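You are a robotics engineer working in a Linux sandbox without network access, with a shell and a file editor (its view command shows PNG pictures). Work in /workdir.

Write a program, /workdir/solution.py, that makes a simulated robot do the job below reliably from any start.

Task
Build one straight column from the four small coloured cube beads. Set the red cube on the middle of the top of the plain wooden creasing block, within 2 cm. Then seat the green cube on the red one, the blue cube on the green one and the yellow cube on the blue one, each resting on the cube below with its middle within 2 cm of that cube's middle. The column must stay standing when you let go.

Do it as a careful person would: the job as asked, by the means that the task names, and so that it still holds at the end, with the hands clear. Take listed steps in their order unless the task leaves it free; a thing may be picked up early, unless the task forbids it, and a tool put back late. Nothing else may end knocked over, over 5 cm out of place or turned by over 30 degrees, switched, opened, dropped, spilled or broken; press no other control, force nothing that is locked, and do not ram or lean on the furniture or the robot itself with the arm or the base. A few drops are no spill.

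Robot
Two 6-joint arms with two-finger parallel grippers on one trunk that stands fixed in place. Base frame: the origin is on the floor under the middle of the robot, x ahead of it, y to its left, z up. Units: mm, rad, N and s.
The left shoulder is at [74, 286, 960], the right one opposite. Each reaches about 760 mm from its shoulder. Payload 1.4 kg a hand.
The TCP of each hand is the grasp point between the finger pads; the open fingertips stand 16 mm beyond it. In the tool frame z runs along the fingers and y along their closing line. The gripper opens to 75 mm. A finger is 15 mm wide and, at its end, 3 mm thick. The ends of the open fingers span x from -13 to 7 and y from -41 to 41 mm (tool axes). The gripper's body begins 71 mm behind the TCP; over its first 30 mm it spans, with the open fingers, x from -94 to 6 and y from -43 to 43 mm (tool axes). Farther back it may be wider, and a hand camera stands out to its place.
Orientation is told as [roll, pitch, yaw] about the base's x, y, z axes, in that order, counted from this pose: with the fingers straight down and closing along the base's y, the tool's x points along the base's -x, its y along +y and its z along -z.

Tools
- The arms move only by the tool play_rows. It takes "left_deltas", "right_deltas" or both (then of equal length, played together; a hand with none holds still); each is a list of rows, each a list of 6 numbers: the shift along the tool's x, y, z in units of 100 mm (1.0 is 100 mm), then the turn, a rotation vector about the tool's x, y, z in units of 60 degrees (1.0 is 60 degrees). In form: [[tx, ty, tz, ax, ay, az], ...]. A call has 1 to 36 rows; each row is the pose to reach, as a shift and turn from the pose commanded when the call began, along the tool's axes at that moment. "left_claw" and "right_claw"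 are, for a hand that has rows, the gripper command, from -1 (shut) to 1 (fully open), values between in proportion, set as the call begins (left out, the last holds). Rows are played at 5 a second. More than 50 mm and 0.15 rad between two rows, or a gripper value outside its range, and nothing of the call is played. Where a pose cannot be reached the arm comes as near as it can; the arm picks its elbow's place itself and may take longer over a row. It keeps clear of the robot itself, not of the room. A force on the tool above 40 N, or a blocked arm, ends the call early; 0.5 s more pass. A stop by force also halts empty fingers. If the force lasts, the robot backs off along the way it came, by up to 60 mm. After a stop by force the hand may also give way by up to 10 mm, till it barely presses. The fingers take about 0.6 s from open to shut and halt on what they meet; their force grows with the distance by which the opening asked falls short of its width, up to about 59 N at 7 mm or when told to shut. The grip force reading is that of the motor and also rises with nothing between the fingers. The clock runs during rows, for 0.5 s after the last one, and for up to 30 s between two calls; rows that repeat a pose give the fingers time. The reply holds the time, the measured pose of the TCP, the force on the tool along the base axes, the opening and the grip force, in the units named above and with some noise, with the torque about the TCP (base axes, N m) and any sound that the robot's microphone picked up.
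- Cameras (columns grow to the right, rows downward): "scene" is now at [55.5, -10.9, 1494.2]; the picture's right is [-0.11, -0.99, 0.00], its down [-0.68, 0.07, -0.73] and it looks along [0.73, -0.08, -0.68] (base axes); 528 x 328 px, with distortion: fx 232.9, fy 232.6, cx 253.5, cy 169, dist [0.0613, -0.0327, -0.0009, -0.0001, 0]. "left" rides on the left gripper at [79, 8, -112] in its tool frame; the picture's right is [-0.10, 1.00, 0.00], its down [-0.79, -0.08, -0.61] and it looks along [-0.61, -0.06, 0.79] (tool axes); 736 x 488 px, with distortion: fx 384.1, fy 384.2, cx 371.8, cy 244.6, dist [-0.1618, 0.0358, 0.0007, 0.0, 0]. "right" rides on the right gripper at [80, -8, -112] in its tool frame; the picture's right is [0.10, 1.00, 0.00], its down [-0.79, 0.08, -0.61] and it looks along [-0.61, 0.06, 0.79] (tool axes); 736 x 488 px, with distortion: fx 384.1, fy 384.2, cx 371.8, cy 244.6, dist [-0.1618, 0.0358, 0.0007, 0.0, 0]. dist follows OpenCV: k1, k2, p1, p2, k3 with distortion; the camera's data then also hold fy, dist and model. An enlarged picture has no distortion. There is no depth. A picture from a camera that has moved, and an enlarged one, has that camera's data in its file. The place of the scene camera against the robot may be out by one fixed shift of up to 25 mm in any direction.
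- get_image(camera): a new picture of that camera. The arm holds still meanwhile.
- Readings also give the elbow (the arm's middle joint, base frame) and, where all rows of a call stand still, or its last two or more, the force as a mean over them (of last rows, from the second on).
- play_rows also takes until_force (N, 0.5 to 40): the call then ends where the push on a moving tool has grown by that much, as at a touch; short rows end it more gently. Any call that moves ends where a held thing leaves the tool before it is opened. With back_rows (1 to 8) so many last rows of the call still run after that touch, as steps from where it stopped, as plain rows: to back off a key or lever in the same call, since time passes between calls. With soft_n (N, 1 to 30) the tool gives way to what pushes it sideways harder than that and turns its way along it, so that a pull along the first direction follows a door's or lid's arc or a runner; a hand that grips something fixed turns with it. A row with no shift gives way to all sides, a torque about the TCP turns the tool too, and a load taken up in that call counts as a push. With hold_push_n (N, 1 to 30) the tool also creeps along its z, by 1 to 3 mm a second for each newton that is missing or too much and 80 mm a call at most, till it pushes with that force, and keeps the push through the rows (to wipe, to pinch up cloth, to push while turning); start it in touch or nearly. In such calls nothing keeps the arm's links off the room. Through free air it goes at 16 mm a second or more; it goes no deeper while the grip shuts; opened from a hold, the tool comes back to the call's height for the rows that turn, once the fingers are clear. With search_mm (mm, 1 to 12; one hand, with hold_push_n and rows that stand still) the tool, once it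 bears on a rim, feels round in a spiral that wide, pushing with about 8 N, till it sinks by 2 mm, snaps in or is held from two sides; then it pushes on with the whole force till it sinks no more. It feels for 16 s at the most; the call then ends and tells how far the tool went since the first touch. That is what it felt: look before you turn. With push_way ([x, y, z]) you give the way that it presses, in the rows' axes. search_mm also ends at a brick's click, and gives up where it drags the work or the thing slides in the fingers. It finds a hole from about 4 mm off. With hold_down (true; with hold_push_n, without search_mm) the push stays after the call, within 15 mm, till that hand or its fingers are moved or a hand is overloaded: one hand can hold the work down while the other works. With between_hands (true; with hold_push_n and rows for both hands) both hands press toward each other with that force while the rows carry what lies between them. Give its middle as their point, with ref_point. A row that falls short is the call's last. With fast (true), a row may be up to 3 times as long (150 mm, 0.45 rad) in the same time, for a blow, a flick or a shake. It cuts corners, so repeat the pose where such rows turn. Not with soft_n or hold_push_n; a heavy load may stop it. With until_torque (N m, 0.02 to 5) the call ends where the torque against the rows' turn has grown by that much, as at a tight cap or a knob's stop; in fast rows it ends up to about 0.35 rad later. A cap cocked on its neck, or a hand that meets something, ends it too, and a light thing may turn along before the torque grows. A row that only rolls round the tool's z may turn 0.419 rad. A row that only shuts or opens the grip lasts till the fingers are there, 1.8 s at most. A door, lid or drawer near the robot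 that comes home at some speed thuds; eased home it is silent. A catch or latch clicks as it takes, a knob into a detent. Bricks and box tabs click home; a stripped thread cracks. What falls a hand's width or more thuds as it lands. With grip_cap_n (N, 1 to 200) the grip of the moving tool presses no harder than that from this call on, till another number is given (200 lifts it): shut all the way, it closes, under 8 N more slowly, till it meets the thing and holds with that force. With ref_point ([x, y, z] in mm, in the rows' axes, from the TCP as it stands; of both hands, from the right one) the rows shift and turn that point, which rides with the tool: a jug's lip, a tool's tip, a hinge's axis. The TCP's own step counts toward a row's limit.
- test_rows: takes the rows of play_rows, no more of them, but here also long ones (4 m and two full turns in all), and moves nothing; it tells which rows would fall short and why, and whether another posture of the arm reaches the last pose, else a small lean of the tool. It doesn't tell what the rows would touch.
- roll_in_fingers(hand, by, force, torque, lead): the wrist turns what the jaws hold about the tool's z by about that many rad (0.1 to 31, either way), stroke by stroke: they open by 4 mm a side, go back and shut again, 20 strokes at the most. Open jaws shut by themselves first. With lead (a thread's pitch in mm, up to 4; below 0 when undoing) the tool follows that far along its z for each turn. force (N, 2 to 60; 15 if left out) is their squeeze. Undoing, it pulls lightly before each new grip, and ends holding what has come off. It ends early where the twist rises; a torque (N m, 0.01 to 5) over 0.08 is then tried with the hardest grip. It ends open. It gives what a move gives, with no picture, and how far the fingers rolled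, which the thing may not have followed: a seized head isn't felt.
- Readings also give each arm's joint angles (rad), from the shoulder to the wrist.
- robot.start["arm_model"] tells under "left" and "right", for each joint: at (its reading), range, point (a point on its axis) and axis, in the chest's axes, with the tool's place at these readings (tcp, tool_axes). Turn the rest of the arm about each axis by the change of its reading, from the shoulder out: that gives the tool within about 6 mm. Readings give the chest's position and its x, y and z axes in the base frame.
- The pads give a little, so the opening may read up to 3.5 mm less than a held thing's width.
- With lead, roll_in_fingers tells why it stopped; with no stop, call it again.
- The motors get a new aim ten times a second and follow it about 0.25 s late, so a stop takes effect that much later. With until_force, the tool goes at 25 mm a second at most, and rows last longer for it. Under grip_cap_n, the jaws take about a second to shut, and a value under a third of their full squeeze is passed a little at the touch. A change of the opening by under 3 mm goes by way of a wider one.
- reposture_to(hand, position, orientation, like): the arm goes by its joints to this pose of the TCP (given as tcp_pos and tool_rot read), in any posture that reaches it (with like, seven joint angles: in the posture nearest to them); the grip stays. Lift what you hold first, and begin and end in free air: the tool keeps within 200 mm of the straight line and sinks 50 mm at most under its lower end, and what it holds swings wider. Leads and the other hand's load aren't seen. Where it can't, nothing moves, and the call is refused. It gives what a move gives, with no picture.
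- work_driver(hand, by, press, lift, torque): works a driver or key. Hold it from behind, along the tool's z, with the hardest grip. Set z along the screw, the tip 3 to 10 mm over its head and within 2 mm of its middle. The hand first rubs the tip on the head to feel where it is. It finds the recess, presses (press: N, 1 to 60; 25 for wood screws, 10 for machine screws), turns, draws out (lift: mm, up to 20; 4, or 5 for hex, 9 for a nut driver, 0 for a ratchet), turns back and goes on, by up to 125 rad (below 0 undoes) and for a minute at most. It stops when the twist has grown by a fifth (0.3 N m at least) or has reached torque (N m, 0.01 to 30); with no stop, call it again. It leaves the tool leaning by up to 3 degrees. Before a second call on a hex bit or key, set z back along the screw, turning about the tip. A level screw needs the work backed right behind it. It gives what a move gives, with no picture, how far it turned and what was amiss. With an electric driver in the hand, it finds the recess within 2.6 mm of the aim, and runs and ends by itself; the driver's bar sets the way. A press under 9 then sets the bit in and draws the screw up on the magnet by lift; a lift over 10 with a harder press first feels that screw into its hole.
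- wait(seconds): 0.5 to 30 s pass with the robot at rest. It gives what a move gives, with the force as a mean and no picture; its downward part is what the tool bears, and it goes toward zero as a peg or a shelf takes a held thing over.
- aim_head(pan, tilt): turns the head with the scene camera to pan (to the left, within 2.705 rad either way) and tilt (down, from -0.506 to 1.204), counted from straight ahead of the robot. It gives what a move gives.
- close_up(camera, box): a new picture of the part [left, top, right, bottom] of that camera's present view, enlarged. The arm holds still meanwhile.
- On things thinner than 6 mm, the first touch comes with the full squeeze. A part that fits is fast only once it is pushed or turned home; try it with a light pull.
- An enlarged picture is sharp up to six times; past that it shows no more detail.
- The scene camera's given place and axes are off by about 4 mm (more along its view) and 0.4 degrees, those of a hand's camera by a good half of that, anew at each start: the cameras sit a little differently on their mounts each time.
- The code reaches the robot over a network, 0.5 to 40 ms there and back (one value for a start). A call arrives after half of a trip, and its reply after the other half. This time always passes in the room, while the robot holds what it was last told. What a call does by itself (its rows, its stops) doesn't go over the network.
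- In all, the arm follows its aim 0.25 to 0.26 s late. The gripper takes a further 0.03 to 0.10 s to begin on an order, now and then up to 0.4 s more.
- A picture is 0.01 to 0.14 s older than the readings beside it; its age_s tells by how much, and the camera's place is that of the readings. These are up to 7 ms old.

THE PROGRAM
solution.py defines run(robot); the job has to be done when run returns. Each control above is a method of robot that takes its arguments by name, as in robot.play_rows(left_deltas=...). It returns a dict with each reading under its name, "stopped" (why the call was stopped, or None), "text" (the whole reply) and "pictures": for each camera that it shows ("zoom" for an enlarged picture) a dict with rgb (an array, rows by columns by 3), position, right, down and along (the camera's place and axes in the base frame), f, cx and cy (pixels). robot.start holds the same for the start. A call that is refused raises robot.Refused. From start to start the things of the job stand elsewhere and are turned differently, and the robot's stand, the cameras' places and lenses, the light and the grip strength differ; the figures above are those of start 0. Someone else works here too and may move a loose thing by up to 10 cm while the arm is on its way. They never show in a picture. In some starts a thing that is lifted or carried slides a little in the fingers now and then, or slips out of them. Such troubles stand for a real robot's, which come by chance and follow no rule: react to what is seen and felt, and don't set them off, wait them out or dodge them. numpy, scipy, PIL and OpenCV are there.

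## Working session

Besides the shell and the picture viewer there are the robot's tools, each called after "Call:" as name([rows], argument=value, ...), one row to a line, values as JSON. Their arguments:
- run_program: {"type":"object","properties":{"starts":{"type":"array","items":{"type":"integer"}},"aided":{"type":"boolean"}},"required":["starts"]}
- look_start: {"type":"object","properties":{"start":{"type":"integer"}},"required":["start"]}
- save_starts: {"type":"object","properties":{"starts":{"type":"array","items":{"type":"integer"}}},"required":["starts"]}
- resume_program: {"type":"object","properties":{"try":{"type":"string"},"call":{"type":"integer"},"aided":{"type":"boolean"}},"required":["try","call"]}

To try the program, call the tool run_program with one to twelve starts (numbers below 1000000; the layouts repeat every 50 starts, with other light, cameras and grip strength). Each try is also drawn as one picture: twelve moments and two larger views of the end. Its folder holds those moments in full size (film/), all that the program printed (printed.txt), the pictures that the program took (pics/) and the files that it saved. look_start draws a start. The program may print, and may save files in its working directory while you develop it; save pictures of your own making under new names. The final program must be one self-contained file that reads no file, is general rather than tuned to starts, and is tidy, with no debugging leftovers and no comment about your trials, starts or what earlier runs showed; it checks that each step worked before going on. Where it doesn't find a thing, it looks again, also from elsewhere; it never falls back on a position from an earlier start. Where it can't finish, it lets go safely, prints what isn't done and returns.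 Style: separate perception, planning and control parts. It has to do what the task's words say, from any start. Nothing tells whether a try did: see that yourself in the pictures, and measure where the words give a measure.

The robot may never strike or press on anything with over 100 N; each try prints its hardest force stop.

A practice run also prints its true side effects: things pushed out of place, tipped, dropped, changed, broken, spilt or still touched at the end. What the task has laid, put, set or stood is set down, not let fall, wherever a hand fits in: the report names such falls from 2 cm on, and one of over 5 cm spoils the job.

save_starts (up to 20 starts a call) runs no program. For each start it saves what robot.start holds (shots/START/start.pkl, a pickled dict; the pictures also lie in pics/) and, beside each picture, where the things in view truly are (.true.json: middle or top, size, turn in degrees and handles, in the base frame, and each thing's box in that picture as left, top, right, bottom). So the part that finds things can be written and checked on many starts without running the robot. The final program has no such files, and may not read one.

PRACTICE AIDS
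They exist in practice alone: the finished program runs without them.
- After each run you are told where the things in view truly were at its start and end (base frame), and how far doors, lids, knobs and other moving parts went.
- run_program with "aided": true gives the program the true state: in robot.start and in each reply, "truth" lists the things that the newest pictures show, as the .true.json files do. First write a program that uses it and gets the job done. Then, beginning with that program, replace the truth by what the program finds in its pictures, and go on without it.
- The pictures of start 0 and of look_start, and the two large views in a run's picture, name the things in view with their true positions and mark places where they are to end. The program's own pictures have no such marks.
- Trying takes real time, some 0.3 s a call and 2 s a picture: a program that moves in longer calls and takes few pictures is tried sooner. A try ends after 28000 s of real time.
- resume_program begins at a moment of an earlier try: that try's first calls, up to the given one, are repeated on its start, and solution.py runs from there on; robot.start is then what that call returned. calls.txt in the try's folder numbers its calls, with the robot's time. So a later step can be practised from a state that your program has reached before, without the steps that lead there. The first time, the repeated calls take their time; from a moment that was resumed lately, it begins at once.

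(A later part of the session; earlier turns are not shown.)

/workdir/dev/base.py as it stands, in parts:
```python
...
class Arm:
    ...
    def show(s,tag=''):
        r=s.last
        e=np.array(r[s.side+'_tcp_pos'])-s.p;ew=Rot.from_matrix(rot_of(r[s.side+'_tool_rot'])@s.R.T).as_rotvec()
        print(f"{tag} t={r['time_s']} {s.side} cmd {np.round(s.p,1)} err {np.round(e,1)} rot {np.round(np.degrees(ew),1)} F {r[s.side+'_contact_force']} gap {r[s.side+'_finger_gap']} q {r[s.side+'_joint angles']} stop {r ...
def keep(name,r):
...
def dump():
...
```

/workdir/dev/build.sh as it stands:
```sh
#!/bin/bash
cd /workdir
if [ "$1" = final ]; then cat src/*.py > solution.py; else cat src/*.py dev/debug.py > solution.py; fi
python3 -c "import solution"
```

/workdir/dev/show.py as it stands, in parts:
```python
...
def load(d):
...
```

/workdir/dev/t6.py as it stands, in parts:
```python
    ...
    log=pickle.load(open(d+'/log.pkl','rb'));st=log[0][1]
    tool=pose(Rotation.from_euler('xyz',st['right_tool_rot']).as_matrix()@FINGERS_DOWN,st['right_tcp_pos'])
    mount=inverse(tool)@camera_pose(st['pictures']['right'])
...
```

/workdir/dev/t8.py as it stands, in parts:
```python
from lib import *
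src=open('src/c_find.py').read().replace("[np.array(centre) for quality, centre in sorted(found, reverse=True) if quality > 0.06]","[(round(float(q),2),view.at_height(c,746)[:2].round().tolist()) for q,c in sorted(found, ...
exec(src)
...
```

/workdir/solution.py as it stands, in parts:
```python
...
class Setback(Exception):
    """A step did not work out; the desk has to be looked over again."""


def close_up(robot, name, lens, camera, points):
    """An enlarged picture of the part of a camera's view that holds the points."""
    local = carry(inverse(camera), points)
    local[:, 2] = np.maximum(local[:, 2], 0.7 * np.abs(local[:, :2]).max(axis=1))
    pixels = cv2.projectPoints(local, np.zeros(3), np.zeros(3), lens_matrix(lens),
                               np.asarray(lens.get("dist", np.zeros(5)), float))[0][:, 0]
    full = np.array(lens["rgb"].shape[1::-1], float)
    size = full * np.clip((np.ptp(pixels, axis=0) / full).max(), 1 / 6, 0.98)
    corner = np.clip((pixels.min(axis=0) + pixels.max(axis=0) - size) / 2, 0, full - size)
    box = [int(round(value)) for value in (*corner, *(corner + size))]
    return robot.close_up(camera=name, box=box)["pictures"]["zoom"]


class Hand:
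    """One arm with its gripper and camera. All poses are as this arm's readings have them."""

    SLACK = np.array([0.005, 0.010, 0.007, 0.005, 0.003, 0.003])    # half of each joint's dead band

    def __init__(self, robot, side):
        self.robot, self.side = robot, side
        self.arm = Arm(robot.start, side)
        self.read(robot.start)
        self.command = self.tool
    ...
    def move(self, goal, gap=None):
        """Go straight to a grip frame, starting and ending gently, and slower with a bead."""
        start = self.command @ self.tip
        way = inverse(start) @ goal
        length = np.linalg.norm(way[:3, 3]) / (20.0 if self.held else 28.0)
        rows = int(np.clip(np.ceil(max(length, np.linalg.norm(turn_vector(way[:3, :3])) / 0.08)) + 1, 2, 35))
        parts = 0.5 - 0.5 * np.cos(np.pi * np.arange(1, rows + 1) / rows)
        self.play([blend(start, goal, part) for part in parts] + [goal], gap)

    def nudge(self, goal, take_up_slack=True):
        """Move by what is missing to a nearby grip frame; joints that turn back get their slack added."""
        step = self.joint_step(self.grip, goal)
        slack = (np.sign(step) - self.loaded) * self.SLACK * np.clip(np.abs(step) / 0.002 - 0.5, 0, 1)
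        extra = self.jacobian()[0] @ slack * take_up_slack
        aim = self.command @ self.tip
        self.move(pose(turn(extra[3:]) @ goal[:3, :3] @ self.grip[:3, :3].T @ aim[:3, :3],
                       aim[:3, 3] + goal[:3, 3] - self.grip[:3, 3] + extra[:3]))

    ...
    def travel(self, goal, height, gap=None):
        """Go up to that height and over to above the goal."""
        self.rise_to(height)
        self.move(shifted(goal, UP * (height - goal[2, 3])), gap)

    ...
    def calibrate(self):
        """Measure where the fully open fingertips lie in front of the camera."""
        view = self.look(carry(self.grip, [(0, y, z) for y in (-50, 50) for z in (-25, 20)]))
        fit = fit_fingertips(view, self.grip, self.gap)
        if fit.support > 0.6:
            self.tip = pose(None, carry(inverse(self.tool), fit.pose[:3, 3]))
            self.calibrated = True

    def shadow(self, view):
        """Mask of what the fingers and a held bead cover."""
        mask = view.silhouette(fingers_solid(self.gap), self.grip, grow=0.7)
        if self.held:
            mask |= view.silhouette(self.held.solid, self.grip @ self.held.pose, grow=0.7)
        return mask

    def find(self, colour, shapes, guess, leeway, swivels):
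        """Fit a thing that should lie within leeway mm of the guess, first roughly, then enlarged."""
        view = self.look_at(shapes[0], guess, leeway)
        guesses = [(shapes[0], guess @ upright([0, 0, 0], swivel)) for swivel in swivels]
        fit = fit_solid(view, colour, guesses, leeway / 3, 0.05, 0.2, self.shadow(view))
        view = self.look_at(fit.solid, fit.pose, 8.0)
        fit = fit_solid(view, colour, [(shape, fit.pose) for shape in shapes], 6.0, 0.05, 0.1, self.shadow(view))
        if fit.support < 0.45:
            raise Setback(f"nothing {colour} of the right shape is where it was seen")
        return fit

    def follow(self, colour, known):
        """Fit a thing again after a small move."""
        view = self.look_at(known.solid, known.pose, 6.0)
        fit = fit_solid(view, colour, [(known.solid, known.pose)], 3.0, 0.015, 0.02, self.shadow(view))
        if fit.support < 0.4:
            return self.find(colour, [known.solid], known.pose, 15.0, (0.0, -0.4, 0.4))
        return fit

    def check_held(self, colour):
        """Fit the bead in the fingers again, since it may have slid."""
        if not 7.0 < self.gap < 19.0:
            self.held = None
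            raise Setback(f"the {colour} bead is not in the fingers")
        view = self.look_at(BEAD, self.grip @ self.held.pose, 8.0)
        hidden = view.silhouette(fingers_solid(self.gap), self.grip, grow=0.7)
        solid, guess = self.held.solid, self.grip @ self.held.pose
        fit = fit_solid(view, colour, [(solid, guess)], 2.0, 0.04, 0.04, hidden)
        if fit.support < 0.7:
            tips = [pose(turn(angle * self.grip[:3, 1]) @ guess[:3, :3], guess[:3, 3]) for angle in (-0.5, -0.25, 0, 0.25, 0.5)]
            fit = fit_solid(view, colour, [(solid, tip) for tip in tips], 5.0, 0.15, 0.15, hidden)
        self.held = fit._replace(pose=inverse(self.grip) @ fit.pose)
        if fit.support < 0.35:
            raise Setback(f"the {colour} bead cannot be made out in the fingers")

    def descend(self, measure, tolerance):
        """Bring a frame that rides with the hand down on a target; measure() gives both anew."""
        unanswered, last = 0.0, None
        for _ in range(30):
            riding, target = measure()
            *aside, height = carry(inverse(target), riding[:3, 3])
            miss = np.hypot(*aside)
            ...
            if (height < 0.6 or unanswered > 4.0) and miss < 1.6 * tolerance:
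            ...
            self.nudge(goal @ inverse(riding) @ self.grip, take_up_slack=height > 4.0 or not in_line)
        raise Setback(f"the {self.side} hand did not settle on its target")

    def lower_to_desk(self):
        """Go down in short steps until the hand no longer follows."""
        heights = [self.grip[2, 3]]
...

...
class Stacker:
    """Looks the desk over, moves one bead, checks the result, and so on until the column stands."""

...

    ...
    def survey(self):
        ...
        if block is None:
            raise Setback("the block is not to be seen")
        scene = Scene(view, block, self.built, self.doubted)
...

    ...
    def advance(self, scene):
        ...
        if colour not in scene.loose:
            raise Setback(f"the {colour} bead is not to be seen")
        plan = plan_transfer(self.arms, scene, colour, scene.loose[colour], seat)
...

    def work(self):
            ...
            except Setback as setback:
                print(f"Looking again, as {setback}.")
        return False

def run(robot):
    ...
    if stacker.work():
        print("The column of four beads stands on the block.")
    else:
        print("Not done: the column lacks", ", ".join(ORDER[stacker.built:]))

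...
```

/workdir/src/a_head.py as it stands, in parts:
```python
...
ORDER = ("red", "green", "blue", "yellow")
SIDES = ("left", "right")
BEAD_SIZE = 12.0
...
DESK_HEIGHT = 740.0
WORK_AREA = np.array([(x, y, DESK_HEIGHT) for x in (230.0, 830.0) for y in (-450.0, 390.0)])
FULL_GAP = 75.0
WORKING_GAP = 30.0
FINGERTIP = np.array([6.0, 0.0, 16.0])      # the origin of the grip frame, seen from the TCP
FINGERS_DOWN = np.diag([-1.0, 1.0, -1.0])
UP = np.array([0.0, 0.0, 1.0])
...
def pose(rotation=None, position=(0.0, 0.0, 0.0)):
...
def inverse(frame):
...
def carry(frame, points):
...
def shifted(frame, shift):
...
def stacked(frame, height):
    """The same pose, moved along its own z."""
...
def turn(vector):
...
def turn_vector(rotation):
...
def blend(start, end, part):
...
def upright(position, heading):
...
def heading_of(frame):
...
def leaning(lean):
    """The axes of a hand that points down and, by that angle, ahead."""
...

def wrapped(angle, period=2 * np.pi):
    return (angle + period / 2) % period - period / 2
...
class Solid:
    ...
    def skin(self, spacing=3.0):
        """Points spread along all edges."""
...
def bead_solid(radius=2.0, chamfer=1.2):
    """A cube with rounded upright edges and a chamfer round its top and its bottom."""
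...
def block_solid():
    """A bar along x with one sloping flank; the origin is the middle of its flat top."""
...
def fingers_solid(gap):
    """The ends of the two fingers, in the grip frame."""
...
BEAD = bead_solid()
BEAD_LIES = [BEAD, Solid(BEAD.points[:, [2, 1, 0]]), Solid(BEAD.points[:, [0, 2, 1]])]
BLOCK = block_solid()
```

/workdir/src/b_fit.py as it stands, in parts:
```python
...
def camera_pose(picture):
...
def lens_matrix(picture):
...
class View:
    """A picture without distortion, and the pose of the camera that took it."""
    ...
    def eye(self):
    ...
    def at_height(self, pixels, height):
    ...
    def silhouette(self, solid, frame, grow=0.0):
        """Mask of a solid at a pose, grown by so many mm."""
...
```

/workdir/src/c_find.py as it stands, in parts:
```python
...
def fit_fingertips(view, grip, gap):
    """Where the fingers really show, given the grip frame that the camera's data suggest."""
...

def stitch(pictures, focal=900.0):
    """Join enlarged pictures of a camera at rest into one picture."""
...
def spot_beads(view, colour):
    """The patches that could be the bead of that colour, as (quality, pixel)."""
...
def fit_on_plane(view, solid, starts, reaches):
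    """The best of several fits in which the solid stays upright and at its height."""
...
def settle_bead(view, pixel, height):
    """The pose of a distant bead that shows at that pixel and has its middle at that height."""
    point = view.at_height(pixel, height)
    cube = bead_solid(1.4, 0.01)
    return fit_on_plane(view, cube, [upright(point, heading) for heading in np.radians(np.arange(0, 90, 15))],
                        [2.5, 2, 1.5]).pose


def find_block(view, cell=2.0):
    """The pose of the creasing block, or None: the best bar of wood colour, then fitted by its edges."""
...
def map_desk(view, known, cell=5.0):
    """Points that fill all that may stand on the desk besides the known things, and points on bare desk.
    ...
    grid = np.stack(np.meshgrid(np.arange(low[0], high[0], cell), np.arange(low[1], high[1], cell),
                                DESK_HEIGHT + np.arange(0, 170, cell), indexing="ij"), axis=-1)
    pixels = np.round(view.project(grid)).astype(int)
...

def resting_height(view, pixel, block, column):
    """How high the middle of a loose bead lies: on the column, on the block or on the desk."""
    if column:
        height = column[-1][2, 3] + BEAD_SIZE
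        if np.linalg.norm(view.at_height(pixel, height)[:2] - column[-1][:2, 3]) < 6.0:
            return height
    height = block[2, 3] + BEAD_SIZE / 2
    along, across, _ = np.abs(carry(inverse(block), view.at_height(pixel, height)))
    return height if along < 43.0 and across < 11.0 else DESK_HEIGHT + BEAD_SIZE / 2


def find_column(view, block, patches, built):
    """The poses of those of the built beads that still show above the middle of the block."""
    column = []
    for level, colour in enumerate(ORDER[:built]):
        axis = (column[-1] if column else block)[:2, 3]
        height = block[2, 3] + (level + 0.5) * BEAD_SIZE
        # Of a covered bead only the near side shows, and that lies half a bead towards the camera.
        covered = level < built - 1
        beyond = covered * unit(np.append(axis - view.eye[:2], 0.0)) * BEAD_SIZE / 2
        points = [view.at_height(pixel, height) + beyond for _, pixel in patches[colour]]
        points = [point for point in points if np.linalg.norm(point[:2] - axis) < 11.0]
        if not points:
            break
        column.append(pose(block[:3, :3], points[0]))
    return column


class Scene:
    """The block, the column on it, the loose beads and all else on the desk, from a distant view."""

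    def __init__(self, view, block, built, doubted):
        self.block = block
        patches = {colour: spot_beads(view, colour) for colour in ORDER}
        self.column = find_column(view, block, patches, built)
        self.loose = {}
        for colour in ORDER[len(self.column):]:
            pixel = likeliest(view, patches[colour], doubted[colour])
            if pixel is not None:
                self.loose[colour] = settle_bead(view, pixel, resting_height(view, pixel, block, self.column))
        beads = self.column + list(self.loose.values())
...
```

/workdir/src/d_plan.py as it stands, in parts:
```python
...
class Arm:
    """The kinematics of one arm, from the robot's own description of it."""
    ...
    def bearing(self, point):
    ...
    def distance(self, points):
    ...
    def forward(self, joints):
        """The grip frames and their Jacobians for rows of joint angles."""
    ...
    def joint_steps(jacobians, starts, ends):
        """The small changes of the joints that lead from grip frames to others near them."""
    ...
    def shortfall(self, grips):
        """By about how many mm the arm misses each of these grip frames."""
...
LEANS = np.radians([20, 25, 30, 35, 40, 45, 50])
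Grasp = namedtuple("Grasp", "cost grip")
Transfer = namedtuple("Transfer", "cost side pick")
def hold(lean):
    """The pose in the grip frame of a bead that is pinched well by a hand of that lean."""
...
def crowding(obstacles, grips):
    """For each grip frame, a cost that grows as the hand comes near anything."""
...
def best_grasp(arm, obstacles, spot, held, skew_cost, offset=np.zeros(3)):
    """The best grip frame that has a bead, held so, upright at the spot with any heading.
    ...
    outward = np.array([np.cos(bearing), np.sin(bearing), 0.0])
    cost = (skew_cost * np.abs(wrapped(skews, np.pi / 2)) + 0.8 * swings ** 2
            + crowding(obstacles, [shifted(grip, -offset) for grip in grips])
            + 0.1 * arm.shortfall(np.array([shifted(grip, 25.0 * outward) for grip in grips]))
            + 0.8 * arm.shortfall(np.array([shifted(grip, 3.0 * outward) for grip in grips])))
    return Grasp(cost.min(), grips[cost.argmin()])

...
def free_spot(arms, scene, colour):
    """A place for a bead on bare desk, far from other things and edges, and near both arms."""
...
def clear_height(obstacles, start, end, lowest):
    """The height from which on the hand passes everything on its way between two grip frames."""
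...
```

```bash
cd /workdir && python3 - <<'E'
p='src/c_find.py';s=open(p).read()
old=s[s.index('def resting_height('):]
new='''def resting_height(view, pixel, block, column):
    """How high the middle of a loose bead lies: on the column, on the block or on the desk."""
    if column:
        height = column[-1][2, 3] + BEAD_SIZE
        if np.linalg.norm(view.at_height(pixel, height)[:2] - column[-1][:2, 3]) < 7.0:
            return height
    height = block[2, 3] + BEAD_SIZE / 2
    along, across, _ = np.abs(carry(inverse(block), view.at_height(pixel, height)))
    return height if along < 43.0 and across < 11.0 else DESK_HEIGHT + BEAD_SIZE / 2


def find_column(view, block, patches, built):
    """The poses of those of the built beads that still stand on the middle of the block.

    Only the top bead shows well from above; those under it count as standing unless they show elsewhere.
    """
    column = []
    for level, colour in enumerate(ORDER[:built]):
        place = stacked(block, (level + 0.5) * BEAD_SIZE)[:3, 3]
        points = [view.at_height(pixel, place[2]) for _, pixel in patches[colour]]
        near = [point for point in points if np.linalg.norm(point - place) < 13.0]
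        if near:
            column = [pose(block[:3, :3], near[0] - UP * BEAD_SIZE * below) for below in range(level, -1, -1)]
        elif any(quality > 0.5 for quality, _ in patches[colour]):
            break
    return column


def likeliest(view, patches, doubted):
    """The pixel of the best patch, or None; a place where the bead was sought in vain counts less."""
    best, best_quality = None, 0.3
    for quality, pixel in patches:
        point = view.at_height(pixel, DESK_HEIGHT + BEAD_SIZE / 2)
        quality *= 0.75 ** sum(np.linalg.norm(point[:2] - place[:2]) < 15.0 for place in doubted)
        if quality > best_quality:
            best, best_quality = pixel, quality
    return best


class Scene:
    """The block, the column on it, the loose beads and all else on the desk, from a distant view."""

    def __init__(self, view, block, built, doubted):
        self.block = block
        patches = {colour: spot_beads(view, colour) for colour in ORDER}
        self.column = find_column(view, block, patches, built)
        self.loose = {}
        for colour in ORDER[len(self.column):]:
            self.add_bead(view, colour, likeliest(view, patches[colour], doubted[colour]))
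        beads = self.column + list(self.loose.values())
        self.clutter, self.bare = map_desk(view, [(BLOCK, block)] + [(BEAD, bead) for bead in beads])

    def add_bead(self, view, colour, pixel):
        if pixel is not None:
            self.loose[colour] = settle_bead(view, pixel, resting_height(view, pixel, self.block, self.column))

    def seat(self):
        """Where the next bead of the column belongs."""
        return stacked(self.column[-1], BEAD_SIZE) if self.column else stacked(self.block, BEAD_SIZE / 2)

    def in_the_way(self):
        """The colours of the beads that lie where the next one belongs."""
        seat = self.seat()[:3, 3]
        return [colour for colour, bead in self.loose.items() if colour != ORDER[len(self.column)]
                and np.linalg.norm(bead[:2, 3] - seat[:2]) < 28.0 and bead[2, 3] > seat[2] - BEAD_SIZE / 2]

    def obstacles(self, without, with_block=True):
        """A search tree of points on everything but the bead of that colour."""
        bodies = [(BEAD, bead) for colour, bead in self.loose.items() if colour != without]
        if with_block:
            bodies += [(BLOCK, self.block)] + [(BEAD, bead) for bead in self.column]
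        return cKDTree(np.vstack([self.clutter] + [carry(frame, solid.skin()) for solid, frame in bodies]))


'''
s=s.replace(old,new)
s=s.replace('''    cube = bead_solid(1.4, 0.01)
    return fit_on_plane(view, cube, [upright(point, heading) for heading in np.radians(np.arange(0, 90, 15))],
                        [2.5, 2, 1.5]).pose
''','''    starts = [upright(point, heading) for heading in np.radians(np.arange(0, 90, 15))]
    return fit_on_plane(view, DISTANT_BEAD, starts, [2.5, 2, 1.5]).pose
''')
open(p,'w').write(s)
p='src/a_head.py';s=open(p).read()
s=s.replace('''BLOCK = block_solid()



''','''DISTANT_BEAD = bead_solid(1.4, 0.01)
BLOCK = block_solid()


''')
s=s.replace('''def wrapped(angle''','''def lean_of(grip):
    """How far a hand points ahead, away from the side of its camera."""
    return np.arctan2(-grip[2, 0], -grip[2, 2])


def wrapped(angle''')
open(p,'w').write(s)
E
cat > src/e_control.py <<'E'
# ============================================================================== control

class Setback(Exception):
    """A step did not work out; the desk has to be looked over again."""


def close_up(robot, name, lens, camera, points):
    """An enlarged picture of the part of a camera's view that holds the points."""
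    local = carry(inverse(camera), points)
    local[:, 2] = np.maximum(local[:, 2], 0.7 * np.abs(local[:, :2]).max(axis=1))
    pixels = cv2.projectPoints(local, np.zeros(3), np.zeros(3), lens_matrix(lens),
                               np.asarray(lens.get("dist", np.zeros(5)), float))[0][:, 0]
    full = np.array(lens["rgb"].shape[1::-1], float)
    size = full * np.clip((np.ptp(pixels, axis=0) / full).max(), 1 / 6, 0.98)
    corner = np.clip((pixels.min(axis=0) + pixels.max(axis=0) - size) / 2, 0, full - size)
    box = [int(round(value)) for value in (*corner, *(corner + size))]
    return robot.close_up(camera=name, box=box)["pictures"]["zoom"]


class Hand:
    """One arm with its gripper and camera. All poses are as this arm's readings have them."""

    SLACK = np.array([0.005, 0.010, 0.007, 0.005, 0.003, 0.003])    # half of each joint's dead band

    def __init__(self, robot, side):
        self.robot, self.side = robot, side
        self.arm = Arm(robot.start, side)
        self.read(robot.start)
        self.command = self.tool
        self.lens = robot.start["pictures"][side]
        self.mount = inverse(self.tool) @ camera_pose(self.lens)
        self.tip = pose(None, FINGERTIP)
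        self.calibrated = False
        self.loaded = np.zeros(6)       # where each joint stands in its dead band, from -1 to 1
        self.sag = 20.0                 # how much lower than its readings the hand was last found to be
        self.held = None                # the fit of the held bead, in the grip frame

    def read(self, reply):
        rotation = Rotation.from_euler("xyz", reply[self.side + "_tool_rot"]).as_matrix()
        self.tool = pose(rotation @ FINGERS_DOWN, reply[self.side + "_tcp_pos"])
        self.joints = np.array(reply[self.side + "_joint angles"])[Arm.JOINTS]
        self.gap = reply[self.side + "_finger_gap"]

    @property
    def grip(self):
        return self.tool @ self.tip

    @property
    def aim(self):
        return self.command @ self.tip

    # ---- moving

    def play(self, path, gap=None, **options):
        """Command a row for each grip frame of the path, and tell whether the hand got there."""
        steps = [inverse(self.command) @ grip @ inverse(self.tip) for grip in path]
        rows = [np.r_[step[:3, 3] / 100, turn_vector(step[:3, :3]) * 3 / np.pi].tolist() for step in steps]
        options[self.side + "_deltas"] = rows
        if gap is not None:
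            options[self.side + "_claw"] = 2 * gap / FULL_GAP - 1
        reply = self.robot.play_rows(**options)
        before, asked = self.joints, self.joint_step(self.aim, path[-1])
        self.read(reply)
        moved = self.joints - before
        self.loaded = np.where(np.abs(moved) > 0.004, np.sign(moved),
                               np.clip(self.loaded + (asked - moved) / self.SLACK, -1, 1))
        self.command = self.command @ steps[-1]
        arrived = not reply["stopped"] and np.linalg.norm((self.command - self.tool)[:3, 3]) < 35.0
        if not arrived:
            self.command = self.tool
        if reply["stopped"]:
            raise Setback(f"the {self.side} arm was stopped: {reply['stopped']}")
        return arrived

    def jacobian(self):
        return self.arm.forward(self.joints[None])[1]

    def joint_step(self, start, end):
        return Arm.joint_steps(self.jacobian(), start[None], end[None])[0][0]

    def move(self, goal, gap=None):
        """Go straight to a grip frame, starting and ending gently, and slower with a bead."""
        for _ in range(2):
            way = inverse(self.aim) @ goal
            rows = max(np.linalg.norm(way[:3, 3]) / (20.0 if self.held else 28.0),
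                       np.linalg.norm(turn_vector(way[:3, :3])) / 0.08)
            rows = int(np.clip(np.ceil(rows) + 1, 2, 35))
            parts = 0.5 - 0.5 * np.cos(np.pi * np.arange(1, rows + 1) / rows)
            if self.play([blend(self.aim, goal, part) for part in parts] + [goal], gap):
                return
        raise Setback(f"the {self.side} arm fell short of its goal")

    def nudge(self, goal, take_up_slack=True):
        """Move by what is missing to a nearby grip frame; joints that turn back get their slack added."""
        step = self.joint_step(self.grip, goal)
        slack = (np.sign(step) - self.loaded) * self.SLACK * np.clip(np.abs(step) / 0.002 - 0.5, 0, 1)
        extra = self.jacobian()[0] @ slack * take_up_slack
        self.move(pose(turn(extra[3:]) @ goal[:3, :3] @ self.grip[:3, :3].T @ self.aim[:3, :3],
                       self.aim[:3, 3] + goal[:3, 3] - self.grip[:3, 3] + extra[:3]))

    def rise_to(self, height):
        if self.aim[2, 3] < height:
            self.move(shifted(self.aim, UP * (height - self.aim[2, 3])))

    def travel(self, goal, height, gap=None):
        """Go up to that height and over to above the goal."""
        self.rise_to(height)
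        self.move(shifted(goal, UP * (height - goal[2, 3])), gap)

    def set_gap(self, gap, rows=4, **options):
        self.play([self.aim] * rows, gap, **options)

    def go_to_lookout(self, index):
        """Stand high above the desk; the first lookout is also clear of the scene camera's view."""
        x, y, z, heading, lean = LOOKOUTS[index]
        mirror = 1 if self.side == "left" else -1
        goal = pose(turn(heading * mirror * UP) @ leaning(lean), [x, y * mirror, z])
        if np.linalg.norm((self.grip - goal)[:3, 3]) > 30.0:
            self.rise_to(DESK_HEIGHT + 180.0)
            self.move(goal)

    def descend(self, measure, tolerance):
        """Bring a frame that rides with the hand down on a target; measure() gives both anew."""
        unanswered, meant = 0.0, None
        for _ in range(30):
            riding, target = measure()
            *aside, height = carry(inverse(target), riding[:3, 3])
            miss = np.hypot(*aside)
            askew = np.arccos(min(riding[:3, 2] @ target[:3, 2], 1.0)) > 0.09
            low = height < 4.0
            unanswered = unanswered + height - meant if low and meant is not None and meant < 4.0 else 0.0
            in_line = miss < (1.6 * tolerance if low else tolerance + 0.25 * height) and not (askew and height < 15.0)
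            if in_line and (height < 1.2 or unanswered > 4.0):
                return
            meant = 0.45 * height - 0.3 if in_line else np.clip(height, 18.0 if askew else 7.0, 25.0)
            goal = stacked(target, meant)
            if height < 2.0 and not in_line:
                goal = shifted(riding, (meant - height) * target[:3, 2])
            elif height < 12.0:
                goal = pose(riding[:3, :3], goal[:3, 3])
            self.nudge(goal @ inverse(riding) @ self.grip, take_up_slack=not (low and in_line))
        raise Setback(f"the {self.side} hand did not settle on its target")

    def lower_to_desk(self):
        """Go down in short steps until the hand no longer follows."""
        heights = [self.grip[2, 3]]
        while len(heights) < 4 or heights[-4] - heights[-1] > 3.0:
            self.move(shifted(self.aim, -3.0 * UP))
            heights.append(self.grip[2, 3])

    def let_go(self):
        self.set_gap(WORKING_GAP)
        self.held = None
        self.rise_to(self.grip[2, 3] + 35.0)

    # ---- looking

    def look(self, points):
        view = View(close_up(self.robot, self.side, self.lens, self.tool @ self.mount, points))
        self.tool = view.camera @ inverse(self.mount)
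        return view

    def look_at(self, solid, frame, margin):
        ways = np.vstack([np.eye(3), -np.eye(3)])
        return self.look(np.vstack([carry(frame, solid.points) + margin * way for way in ways]))

    def calibrate(self):
        """Measure where the fully open fingertips lie in front of the camera."""
        view = self.look(carry(self.grip, [(0, y, z) for y in (-50, 50) for z in (-25, 20)]))
        fit = fit_fingertips(view, self.grip, self.gap)
        if fit.support > 0.6:
            self.tip = pose(None, carry(inverse(self.tool), fit.pose[:3, 3]))
            self.calibrated = True

    def shadow(self, view, with_bead=True):
        """Mask of what the fingers and a held bead cover."""
        mask = view.silhouette(fingers_solid(self.gap), self.grip, grow=0.7)
        if self.held and with_bead:
            mask |= view.silhouette(self.held.solid, self.grip @ self.held.pose, grow=0.7)
        return mask

    def find(self, colour, shapes, guess, leeway, swivels):
        """Fit a thing that should lie within leeway mm of the guess, first roughly, then enlarged."""
        view = self.look_at(shapes[0], guess, leeway)
        guesses = [(shapes[0], guess @ upright([0, 0, 0], swivel)) for swivel in swivels]
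        fit = fit_solid(view, colour, guesses, leeway / 3, 0.05, 0.2, self.shadow(view))
        view = self.look_at(fit.solid, fit.pose, 8.0)
        guesses = [(shape, fit.pose) for shape in shapes]
        fit = fit_solid(view, colour, guesses, 6.0, 0.05, 0.1, self.shadow(view))
        if fit.support < 0.45:
            raise Setback(f"nothing {colour} of the right shape is where it was seen")
        return fit

    def follow(self, colour, known):
        """Fit a thing again after a small move."""
        view = self.look_at(known.solid, known.pose, 6.0)
        fit = fit_solid(view, colour, [(known.solid, known.pose)], 3.0, 0.015, 0.02, self.shadow(view))
        if fit.support < 0.4:
            return self.find(colour, [known.solid], known.pose, 15.0, (0.0, -0.4, 0.4))
        return fit

    def has_bead(self):
        return self.held is not None and 6.0 < self.gap < 19.0

    def check_held(self, colour):
        """Fit the bead in the fingers again, since it may have slid."""
        if not self.has_bead():
            raise Setback(f"the {colour} bead is not in the fingers")
        view = self.look_at(BEAD, self.grip @ self.held.pose, 8.0)
        hidden = self.shadow(view, with_bead=False)
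        solid, guess = self.held.solid, self.grip @ self.held.pose
        fit = fit_solid(view, colour, [(solid, guess)], 2.0, 0.04, 0.04, hidden)
        if fit.support < 0.75:
            guesses = [(solid, pose(turn(angle * self.grip[:3, 1]) @ guess[:3, :3], guess[:3, 3]))
                       for angle in np.linspace(-0.5, 0.5, 5)]
            other = fit_solid(view, colour, guesses, 4.0, 0.15, 0.15, hidden)
            fit = other if other.support > fit.support + 0.05 else fit
        self.held = fit._replace(pose=inverse(self.grip) @ fit.pose)
        if fit.support < 0.35:
            raise Setback(f"the {colour} bead cannot be made out in the fingers")


class Stacker:
    """Looks the desk over, moves one bead, checks the result, and so on until the column stands."""

    def __init__(self, robot):
        self.robot = robot
        self.hands = {side: Hand(robot, side) for side in SIDES}
        self.arms = [hand.arm for hand in self.hands.values()]
        self.scene = None
        self.built = 0
        self.moving = None              # the colour of the bead that is being moved
        self.doubted = {colour: [] for colour in ORDER}

    def park(self):
        for hand in self.hands.values():
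            hand.go_to_lookout(0)

    def scene_view(self):
        self.robot.aim_head(pan=0.0, tilt=1.0)
        lens = self.robot.get_image(camera="scene")["pictures"]["scene"]
        low, high = WORK_AREA.min(axis=0), WORK_AREA.max(axis=0)
        tiles = []
        for x in ((0.0, 0.47), (0.42, 1.0)):
            for y in ((0.0, 0.51), (0.49, 1.0)):
                corners = [low + (high - low) * [a, b, 0] for a in x for b in y]
                tiles.append(close_up(self.robot, "scene", lens, camera_pose(lens), corners))
        return View(stitch(tiles))

    def search(self, seek):
        """What seek(view) first finds in the hand cameras' views from their lookouts, or None."""
        for index in range(len(LOOKOUTS)):
            for side, hand in self.hands.items():
                hand.go_to_lookout(index)
                found = seek(View(self.robot.get_image(camera=side)["pictures"][side]))
                hand.go_to_lookout(0)
                if found is not None:
                    return found
        return None

    def survey(self):
        self.park()
        view = self.scene_view()
        block = find_block(view)
        block = self.search(find_block) if block is None else block
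        if block is None:
            raise Setback("the block is not to be seen")
        self.scene = scene = Scene(view, block, self.built, self.doubted)
        self.built = len(scene.column)
        for colour in ORDER[self.built:self.built + 1]:
            if colour not in scene.loose and self.search(lambda other: scene.add_bead(
                    other, colour, likeliest(other, spot_beads(other, colour), self.doubted[colour]))) is None:
                raise Setback(f"the {colour} bead is not to be seen")

    def pick(self, hand, plan, seat):
        colour = self.moving
        seen = self.scene.loose[colour]
        hand.travel(plan.pick, DESK_HEIGHT + 150.0, WORKING_GAP if hand.calibrated else FULL_GAP)
        if not hand.calibrated:
            hand.calibrate()
        hand.move(shifted(plan.pick, 65.0 * UP), WORKING_GAP)
        self.doubted[colour].append(seen[:3, 3])
        bead = hand.find(colour, BEAD_LIES, shifted(seen, hand.sag * UP), 45.0, (0.0, -0.5, 0.5))
        self.doubted[colour].pop()
        offset = bead.pose[:3, 3] - seen[:3, 3]
        hand.sag = offset[2]
        plan = plan_transfer([hand.arm], self.scene, colour, bead.pose, seat, offset)
        held = inverse(plan.pick) @ bead.pose
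        hand.nudge(stacked(bead.pose, 45.0) @ inverse(held))

        def measure():
            nonlocal bead
            bead = hand.follow(colour, bead)
            return hand.grip @ held, bead.pose

        hand.descend(measure, tolerance=1.5)
        hand.held = bead._replace(pose=inverse(hand.grip) @ bead.pose)
        hand.set_gap(0.0, rows=7, grip_cap_n=12.0)
        hand.rise_to(hand.grip[2, 3] + 30.0)
        hand.check_held(colour)

    def bring(self, hand, spot, held, hover):
        """Carry the bead, as low as is safe, to so many mm above a spot."""
        goal = best_grasp(hand.arm, self.scene.obstacles(self.moving, with_block=False), spot, held, 1.0).grip
        start = shifted(hand.grip, -hand.sag * UP)
        height = clear_height(self.scene.obstacles(self.moving), start, goal, max(goal[2, 3] + hover, start[2, 3]))
        hand.travel(goal, height + hand.sag)
        hand.move(shifted(goal, (hover + hand.sag) * UP))

    def stack(self, hand):
        colour, scene = self.moving, self.scene
        seat = scene.seat()

        def check_held():
            hand.check_held(colour)
            if not 0.1 < lean_of(inverse(hand.held.pose)) < 0.96:
                raise Setback(f"the {colour} bead has turned in the fingers")

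        check_held()
        self.bring(hand, seat, hand.held.pose, 38.0)
        check_held()
        if scene.column:
            below, rise = ORDER[self.built - 1], BEAD_SIZE
            base = hand.find(below, BEAD_LIES, shifted(scene.column[-1], hand.sag * UP), 45.0, (0.0, -0.5, 0.5))
        else:
            below, rise = "wood", BEAD_SIZE / 2
            base = hand.find(below, [BLOCK], shifted(scene.block, hand.sag * UP), 45.0, (0.0, np.pi))
        offset = stacked(base.pose, rise)[:3, 3] - seat[:3, 3]
        hand.sag = offset[2]
        grasp = best_grasp(hand.arm, scene.obstacles(colour, with_block=False), stacked(base.pose, rise),
                           hand.held.pose, 1.0, offset)
        resting = inverse(base.pose) @ grasp.grip @ hand.held.pose
        hand.nudge(stacked(base.pose @ resting, 35.0) @ inverse(hand.held.pose))

        def measure():
            nonlocal base
            check_held()
            base = hand.follow(below, base)
            return hand.grip @ hand.held.pose, base.pose @ resting

        hand.descend(measure, tolerance=1.0)
        bead = hand.held._replace(pose=hand.grip @ hand.held.pose)
        hand.let_go()
        bead = hand.follow(colour, bead)
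        view = hand.look_at(base.solid, base.pose, 8.0)
        hidden = hand.shadow(view) | view.silhouette(bead.solid, bead.pose, grow=0.7)
        base = fit_solid(view, below, [(base.solid, base.pose)], 4.0, 0.03, 0.03, hidden)
        self.check_seat(carry(inverse(base.pose @ resting), bead.pose[:3, 3]))

    def check_seat(self, error):
        if np.hypot(*error[:2]) > (3.2 if self.built else 5.0) or abs(error[2]) > 4.0:
            raise Setback(f"the {self.moving} bead does not sit well")
        self.built += 1

    def empty_hands(self):
        """Set a bead that is still held on a free part of the desk."""
        for hand in self.hands.values():
            if hand.held:
                hand.set_gap(None)
            if hand.has_bead():
                lean = np.clip(lean_of(hand.grip), LEANS[0], LEANS[-2])
                self.bring(hand, free_spot(self.arms, self.scene, self.moving), hold(lean), 25.0)
                hand.lower_to_desk()
                hand.let_go()
            elif hand.held:
                hand.held = None
                hand.rise_to(hand.grip[2, 3] + 35.0)

    def advance(self):
        """Take up one bead, and seat it on the column if it is the next and that can be done well."""
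        scene = self.scene
        strays = scene.in_the_way()
        self.moving = colour = strays[0] if strays else ORDER[self.built]
        seat = scene.seat()
        fetch = plan_transfer(self.arms, scene, colour, scene.loose[colour], None)
        plan = plan_transfer(self.arms, scene, colour, scene.loose[colour], seat)
        if strays or fetch.cost + 4.0 < plan.cost:
            self.pick(self.hands[fetch.side], fetch, None)
        else:
            self.pick(self.hands[plan.side], plan, seat)
            self.stack(self.hands[plan.side])

    def work(self):
        for _ in range(16):
            try:
                self.empty_hands()
                self.survey()
                if self.built == len(ORDER):
                    return True
                self.advance()
            except (Setback, self.robot.Refused) as setback:
                print(f"Looking again, as {setback}.")
        return False


def run(robot):
    stacker = Stacker(robot)
    if stacker.work():
        print("The column of four beads stands on the block.")
    else:
        print("Not done: the column lacks", ", ".join(ORDER[stacker.built:]))
E
python3 - <<'E'
p='/workdir/src/c_find.py';s=open(p).read()
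s=s.replace('''    def add_bead(self, view, colour, pixel):
        if pixel is not None:
            self.loose[colour] = settle_bead(view, pixel, resting_height(view, pixel, self.block, self.column))
''','''    def add_bead(self, view, colour, pixel):
        if pixel is not None:
            self.loose[colour] = settle_bead(view, pixel, resting_height(view, pixel, self.block, self.column))
        return self.loose.get(colour)
''')
open(p,'w').write(s)
p='/workdir/src/d_plan.py';s=open(p).read()
s=s.replace('''Grasp = namedtuple''','''# Where the left hand stands to look over the desk (x, y, z, heading, lean); the right one mirrors it.
LOOKOUTS = [(340.0, 400.0, 985.0, -0.75, 0.45), (480.0, 170.0, 970.0, -1.0, 0.0),
            (620.0, 200.0, 970.0, -0.9, 0.1), (300.0, 200.0, 970.0, -0.9, -0.15)]
Grasp = namedtuple''')
open(p,'w').write(s)
E
cat > dev/debug.py <<'E'


# ---- development tracing
import pickle, time, traceback, builtins
np.set_printoptions(linewidth=200, suppress=True, precision=1)
_LOG = []
_OUT = []
def _t(*a): _OUT.append(' '.join(map(str, a)))
def print(*a): _t(*a); builtins.print(*a)
def _pic(view): return dict(rgb=view.rgb.astype(np.uint8), f=view.focal, cx=view.centre[0], cy=view.centre[1], position=view.eye, right=view.camera[:3,0], down=view.camera[:3,1], along=view.camera[:3,2])
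def _wrap():
    g = globals()
    real_fit = g['fit_solid']
    def fit_solid(view, colour, guesses, shift, tilt, swivel, hidden=None):
        f = real_fit(view, colour, guesses, shift, tilt, swivel, hidden)
        gs = guesses[0][1]
        k = BEAD_LIES.index(f.solid) if f.solid in BEAD_LIES else -1
        _t(f"    fit#{len(_LOG)} {colour} k{k} sup {f.support:.2f} at {f.pose[:3,3]} d {f.pose[:3,3]-gs[:3,3]} tilt {np.degrees(f.pose[:2,2])} drot {np.degrees(turn_vector(f.pose[:3,:3]@gs[:3,:3].T))} f{view.focal:.0f}")
        _LOG.append(dict(view=_pic(view), colour=colour, guesses=[(BEAD_LIES.index(s) if s in BEAD_LIES else -1, p) for s, p in guesses], spread=(shift, tilt, swivel), hidden=None if hidden is None else np.packbits(hidden), fit=(k, f.pose, f.support)))
        return f
    g['fit_solid'] = fit_solid
    real_play = Hand.play
    def play(self, path, gap=None, **o):
        b = self.grip; ok = None
        try:
            ok = real_play(self, path, gap, **o)
            return ok
        finally:
            _t(f"  {self.side} n{len(path)} at {self.grip[:3,3]} moved {self.grip[:3,3]-b[:3,3]} lag {self.grip[:3,3]-path[-1][:3,3]} lean {np.degrees(lean_of(self.grip)):.0f} gap {self.gap} F {_F.get(self.side)} {'' if ok else 'SHORT'}")
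    Hand.play = play
    real_desc = Hand.descend
    def descend(self, measure, *a, **k):
        def m():
            r, t = measure()
            _t(f"  > error {carry(inverse(t), r[:3,3])} rot {np.degrees(turn_vector(t[:3,:3].T@r[:3,:3]))}")
            return r, t
        return real_desc(self, m, *a, **k)
    Hand.descend = descend
    real_cal = Hand.calibrate
    def calibrate(self):
        real_cal(self); _t('calibrate', self.side, self.calibrated, self.tip[:3,3]-FINGERTIP)
    Hand.calibrate = calibrate
    real_seat = Stacker.check_seat
    def check_seat(self, error):
        _t('seated', self.moving, error); return real_seat(self, error)
    Stacker.check_seat = check_seat
    real_plan = g['plan_transfer']
    def plan_transfer(arms, scene, colour, bead, seat, *a):
        p = real_plan(arms, scene, colour, bead, seat, *a)
        arm = [x for x in arms if x.side == p.side][0]; h = np.arctan2(-p.pick[0,1], p.pick[1,1])
        _t(f"plan {colour} {'direct' if seat is not None else 'fetch'} {p.side} cost {p.cost:.1f} radial {arm.distance(bead[:3,3]):.0f} lean {np.degrees(np.arccos(-p.pick[2,2])):.0f} swing {np.degrees(wrapped(h-arm.bearing(bead[:3,3]))):.0f} skew {np.degrees(wrapped(h-heading_of(bead),np.pi/2)):.0f} {a}")
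        return p
    g['plan_transfer'] = plan_transfer
    real_view = Stacker.scene_view
    def scene_view(self):
        view = real_view(self)
        _LOG.append(dict(view=_pic(view), colour='scene', built=self.built))
        return view
    Stacker.scene_view = scene_view
    real_survey = Stacker.survey
    def survey(self):
        n = len(_LOG)
        real_survey(self); s = self.scene
        _t(f'SURVEY#{n} block', s.block[:2,3], round(np.degrees(heading_of(s.block))), 'column', len(s.column), [c[:2,3] for c in s.column[-1:]], 'loose', {c: p[:3,3].round().tolist() for c, p in s.loose.items()})
    Stacker.survey = survey
    real_run = g['run']
    _F = {}
    def run(robot):
        class Spy:
            start = robot.start; Refused = robot.Refused; n = 0
            def __getattr__(self, name):
                def call(**k):
                    Spy.n += 1
                    r = getattr(robot, name)(**k)
                    for s in SIDES:
                        if s + '_contact_force' in r: _F[s] = np.round(r[s + '_contact_force'])
                    if r.get('stopped'): _t('STOPPED call', Spy.n, r['stopped'])
                    if name == 'aim_head': _t('call', Spy.n, 't', r.get('time_s'))
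                    extra = [l for l in r['text'].split('\n') if 'sound' in l.lower() or 'heard' in l.lower()]
                    if extra: _t('SOUND call', Spy.n, extra)
                    return r
                return call
        try:
            real_run(Spy())
        except Exception:
            print(traceback.format_exc())
        for e in _LOG: e['view']['rgb'] = cv2.imencode('.jpg', e['view']['rgb'], [1, 97, cv2.IMWRITE_JPEG_SAMPLING_FACTOR, cv2.IMWRITE_JPEG_SAMPLING_FACTOR_444])[1]
        pickle.dump(_LOG, open('log.pkl', 'wb'))
        open('trace.txt', 'w').write('\n'.join(_OUT) + '\n')
    g['run'] = run
_wrap()
E
cat > dev/t11.py <<'E'
from lib import *
st=pickle.load(open('/workdir/shots/0/start.pkl','rb'))
for side,m in (('left',1),('right',-1)):
    a=Arm(st,side)
    G=np.array([pose(turn(h*m*UP)@leaning(l),[x,y*m,z]) for x,y,z,h,l in LOOKOUTS])
    print(a.shortfall(G),[lean_of(g) for g in G])
print(lean_of(inverse(hold(.6))))
E
python3 dev/t11.py; dev/build.sh; df -h /workdir | tail -1
```

```text
[  0.   244.21 184.32   0.  ] [np.float64(0.45), np.float64(-0.0), np.float64(0.09999999999999999), np.float64(-0.14999999999999997)]
[  0.   306.79 174.89   0.  ] [np.float64(0.45), np.float64(-0.0), np.float64(0.09999999999999999), np.float64(-0.14999999999999997)]
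0.6
/dev/vda        252G  2.1G   80G   3% /
```

```bash
cd /workdir && cat > dev/t11.py <<'E'
from lib import *
st=pickle.load(open('/workdir/shots/0/start.pkl','rb'))
a=Arm(st,'left');print(a.limits)
for x,y,z in ((480,170,950),(600,200,950),(450,50,950),(550,300,950)):
  print(x,y,z)
  for l in (0,.2,.4):
    G=np.array([pose(turn(h*UP)@leaning(l),[x,y,z]) for h in (-1.4,-1.1,-.8,-.5,-.2,.2)])
    print('  ',l,a.shortfall(G).round())
E
python3 dev/t11.py
```

```text
[[-2.58 -1.54  0.03 -1.54  0.03 -2.06]
 [ 3.02  2.06  3.05  1.54  3.11  2.06]]
480 170 950
   0 [126. 234. 223. 237. 242. 223.]
   0.2 [0. 0. 0. 0. 0. 0.]
   0.4 [0. 0. 0. 0. 0. 0.]
600 200 950
   0 [208. 207. 205. 202. 199. 197.]
   0.2 [141. 132. 114. 102.  97. 104.]
   0.4 [153.  42.  30.  23.  21.  25.]
450 50 950
   0 [204. 214. 215. 215. 200. 222.]
   0.2 [24.  0.  0.  0.  0. 17.]
   0.4 [0. 0. 0. 0. 0. 0.]
550 300 950
   0 [191. 208. 209. 208. 208. 208.]
   0.2 [236. 212. 110.  91.  81.  81.]
   0.4 [150.  26.   0.   0.   0.   0.]
```

```bash
cd /workdir && python3 - <<'E'
p='/workdir/src/d_plan.py';s=open(p).read()
s=s.replace('''(480.0, 170.0, 970.0, -1.0, 0.0),
            (620.0, 200.0, 970.0, -0.9, 0.1), (300.0, 200.0, 970.0, -0.9, -0.15)]''','''(460.0, 220.0, 950.0, -1.3, 0.25),
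            (300.0, 200.0, 950.0, -1.3, 0.0), (540.0, 280.0, 940.0, -1.0, 0.45)]''')
s=s.replace('''    cost = (skew_cost * np.abs(wrapped(skews, np.pi / 2)) + 0.8 * swings ** 2
            + crowding(obstacles, [shifted(grip, -offset) for grip in grips])
            + 0.1 * arm.shortfall(np.array([shifted(grip, 25.0 * outward) for grip in grips]))
            + 0.8 * arm.shortfall(np.array([shifted(grip, 3.0 * outward) for grip in grips])))
''','''    trials = [(0.8, 3.0 * outward), (0.1, 25.0 * outward), (0.03, 100.0 * UP)]
    missed = arm.shortfall(np.array([shifted(grip, shift) for _, shift in trials for grip in grips]))
    cost = (skew_cost * np.abs(wrapped(skews, np.pi / 2)) + 0.8 * swings ** 2
            + crowding(obstacles, [shifted(grip, -offset) for grip in grips])
            + [weight for weight, _ in trials] @ missed.reshape(len(trials), -1))
''')
open(p,'w').write(s)
p='/workdir/src/c_find.py';s=open(p).read()
s=s.replace("np.arange(0, 170, cell)","np.arange(0, 110, cell)")
open(p,'w').write(s)
p='/workdir/src/e_control.py';s=open(p).read()
s=s.replace("DESK_HEIGHT + 150.0, WORKING","DESK_HEIGHT + 130.0, WORKING")
open(p,'w').write(s)
E
python3 - <<'E'
import sys;sys.path.insert(0,'/workdir/dev')
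from lib import *
st=pickle.load(open('/workdir/shots/0/start.pkl','rb'))
a=Arm(st,'left')
print(a.shortfall(np.array([pose(turn(h*UP)@leaning(l),[x,y,z]) for x,y,z,h,l in LOOKOUTS])))
E
dev/build.sh
```

```text
[0. 0. 0. 0.]
```

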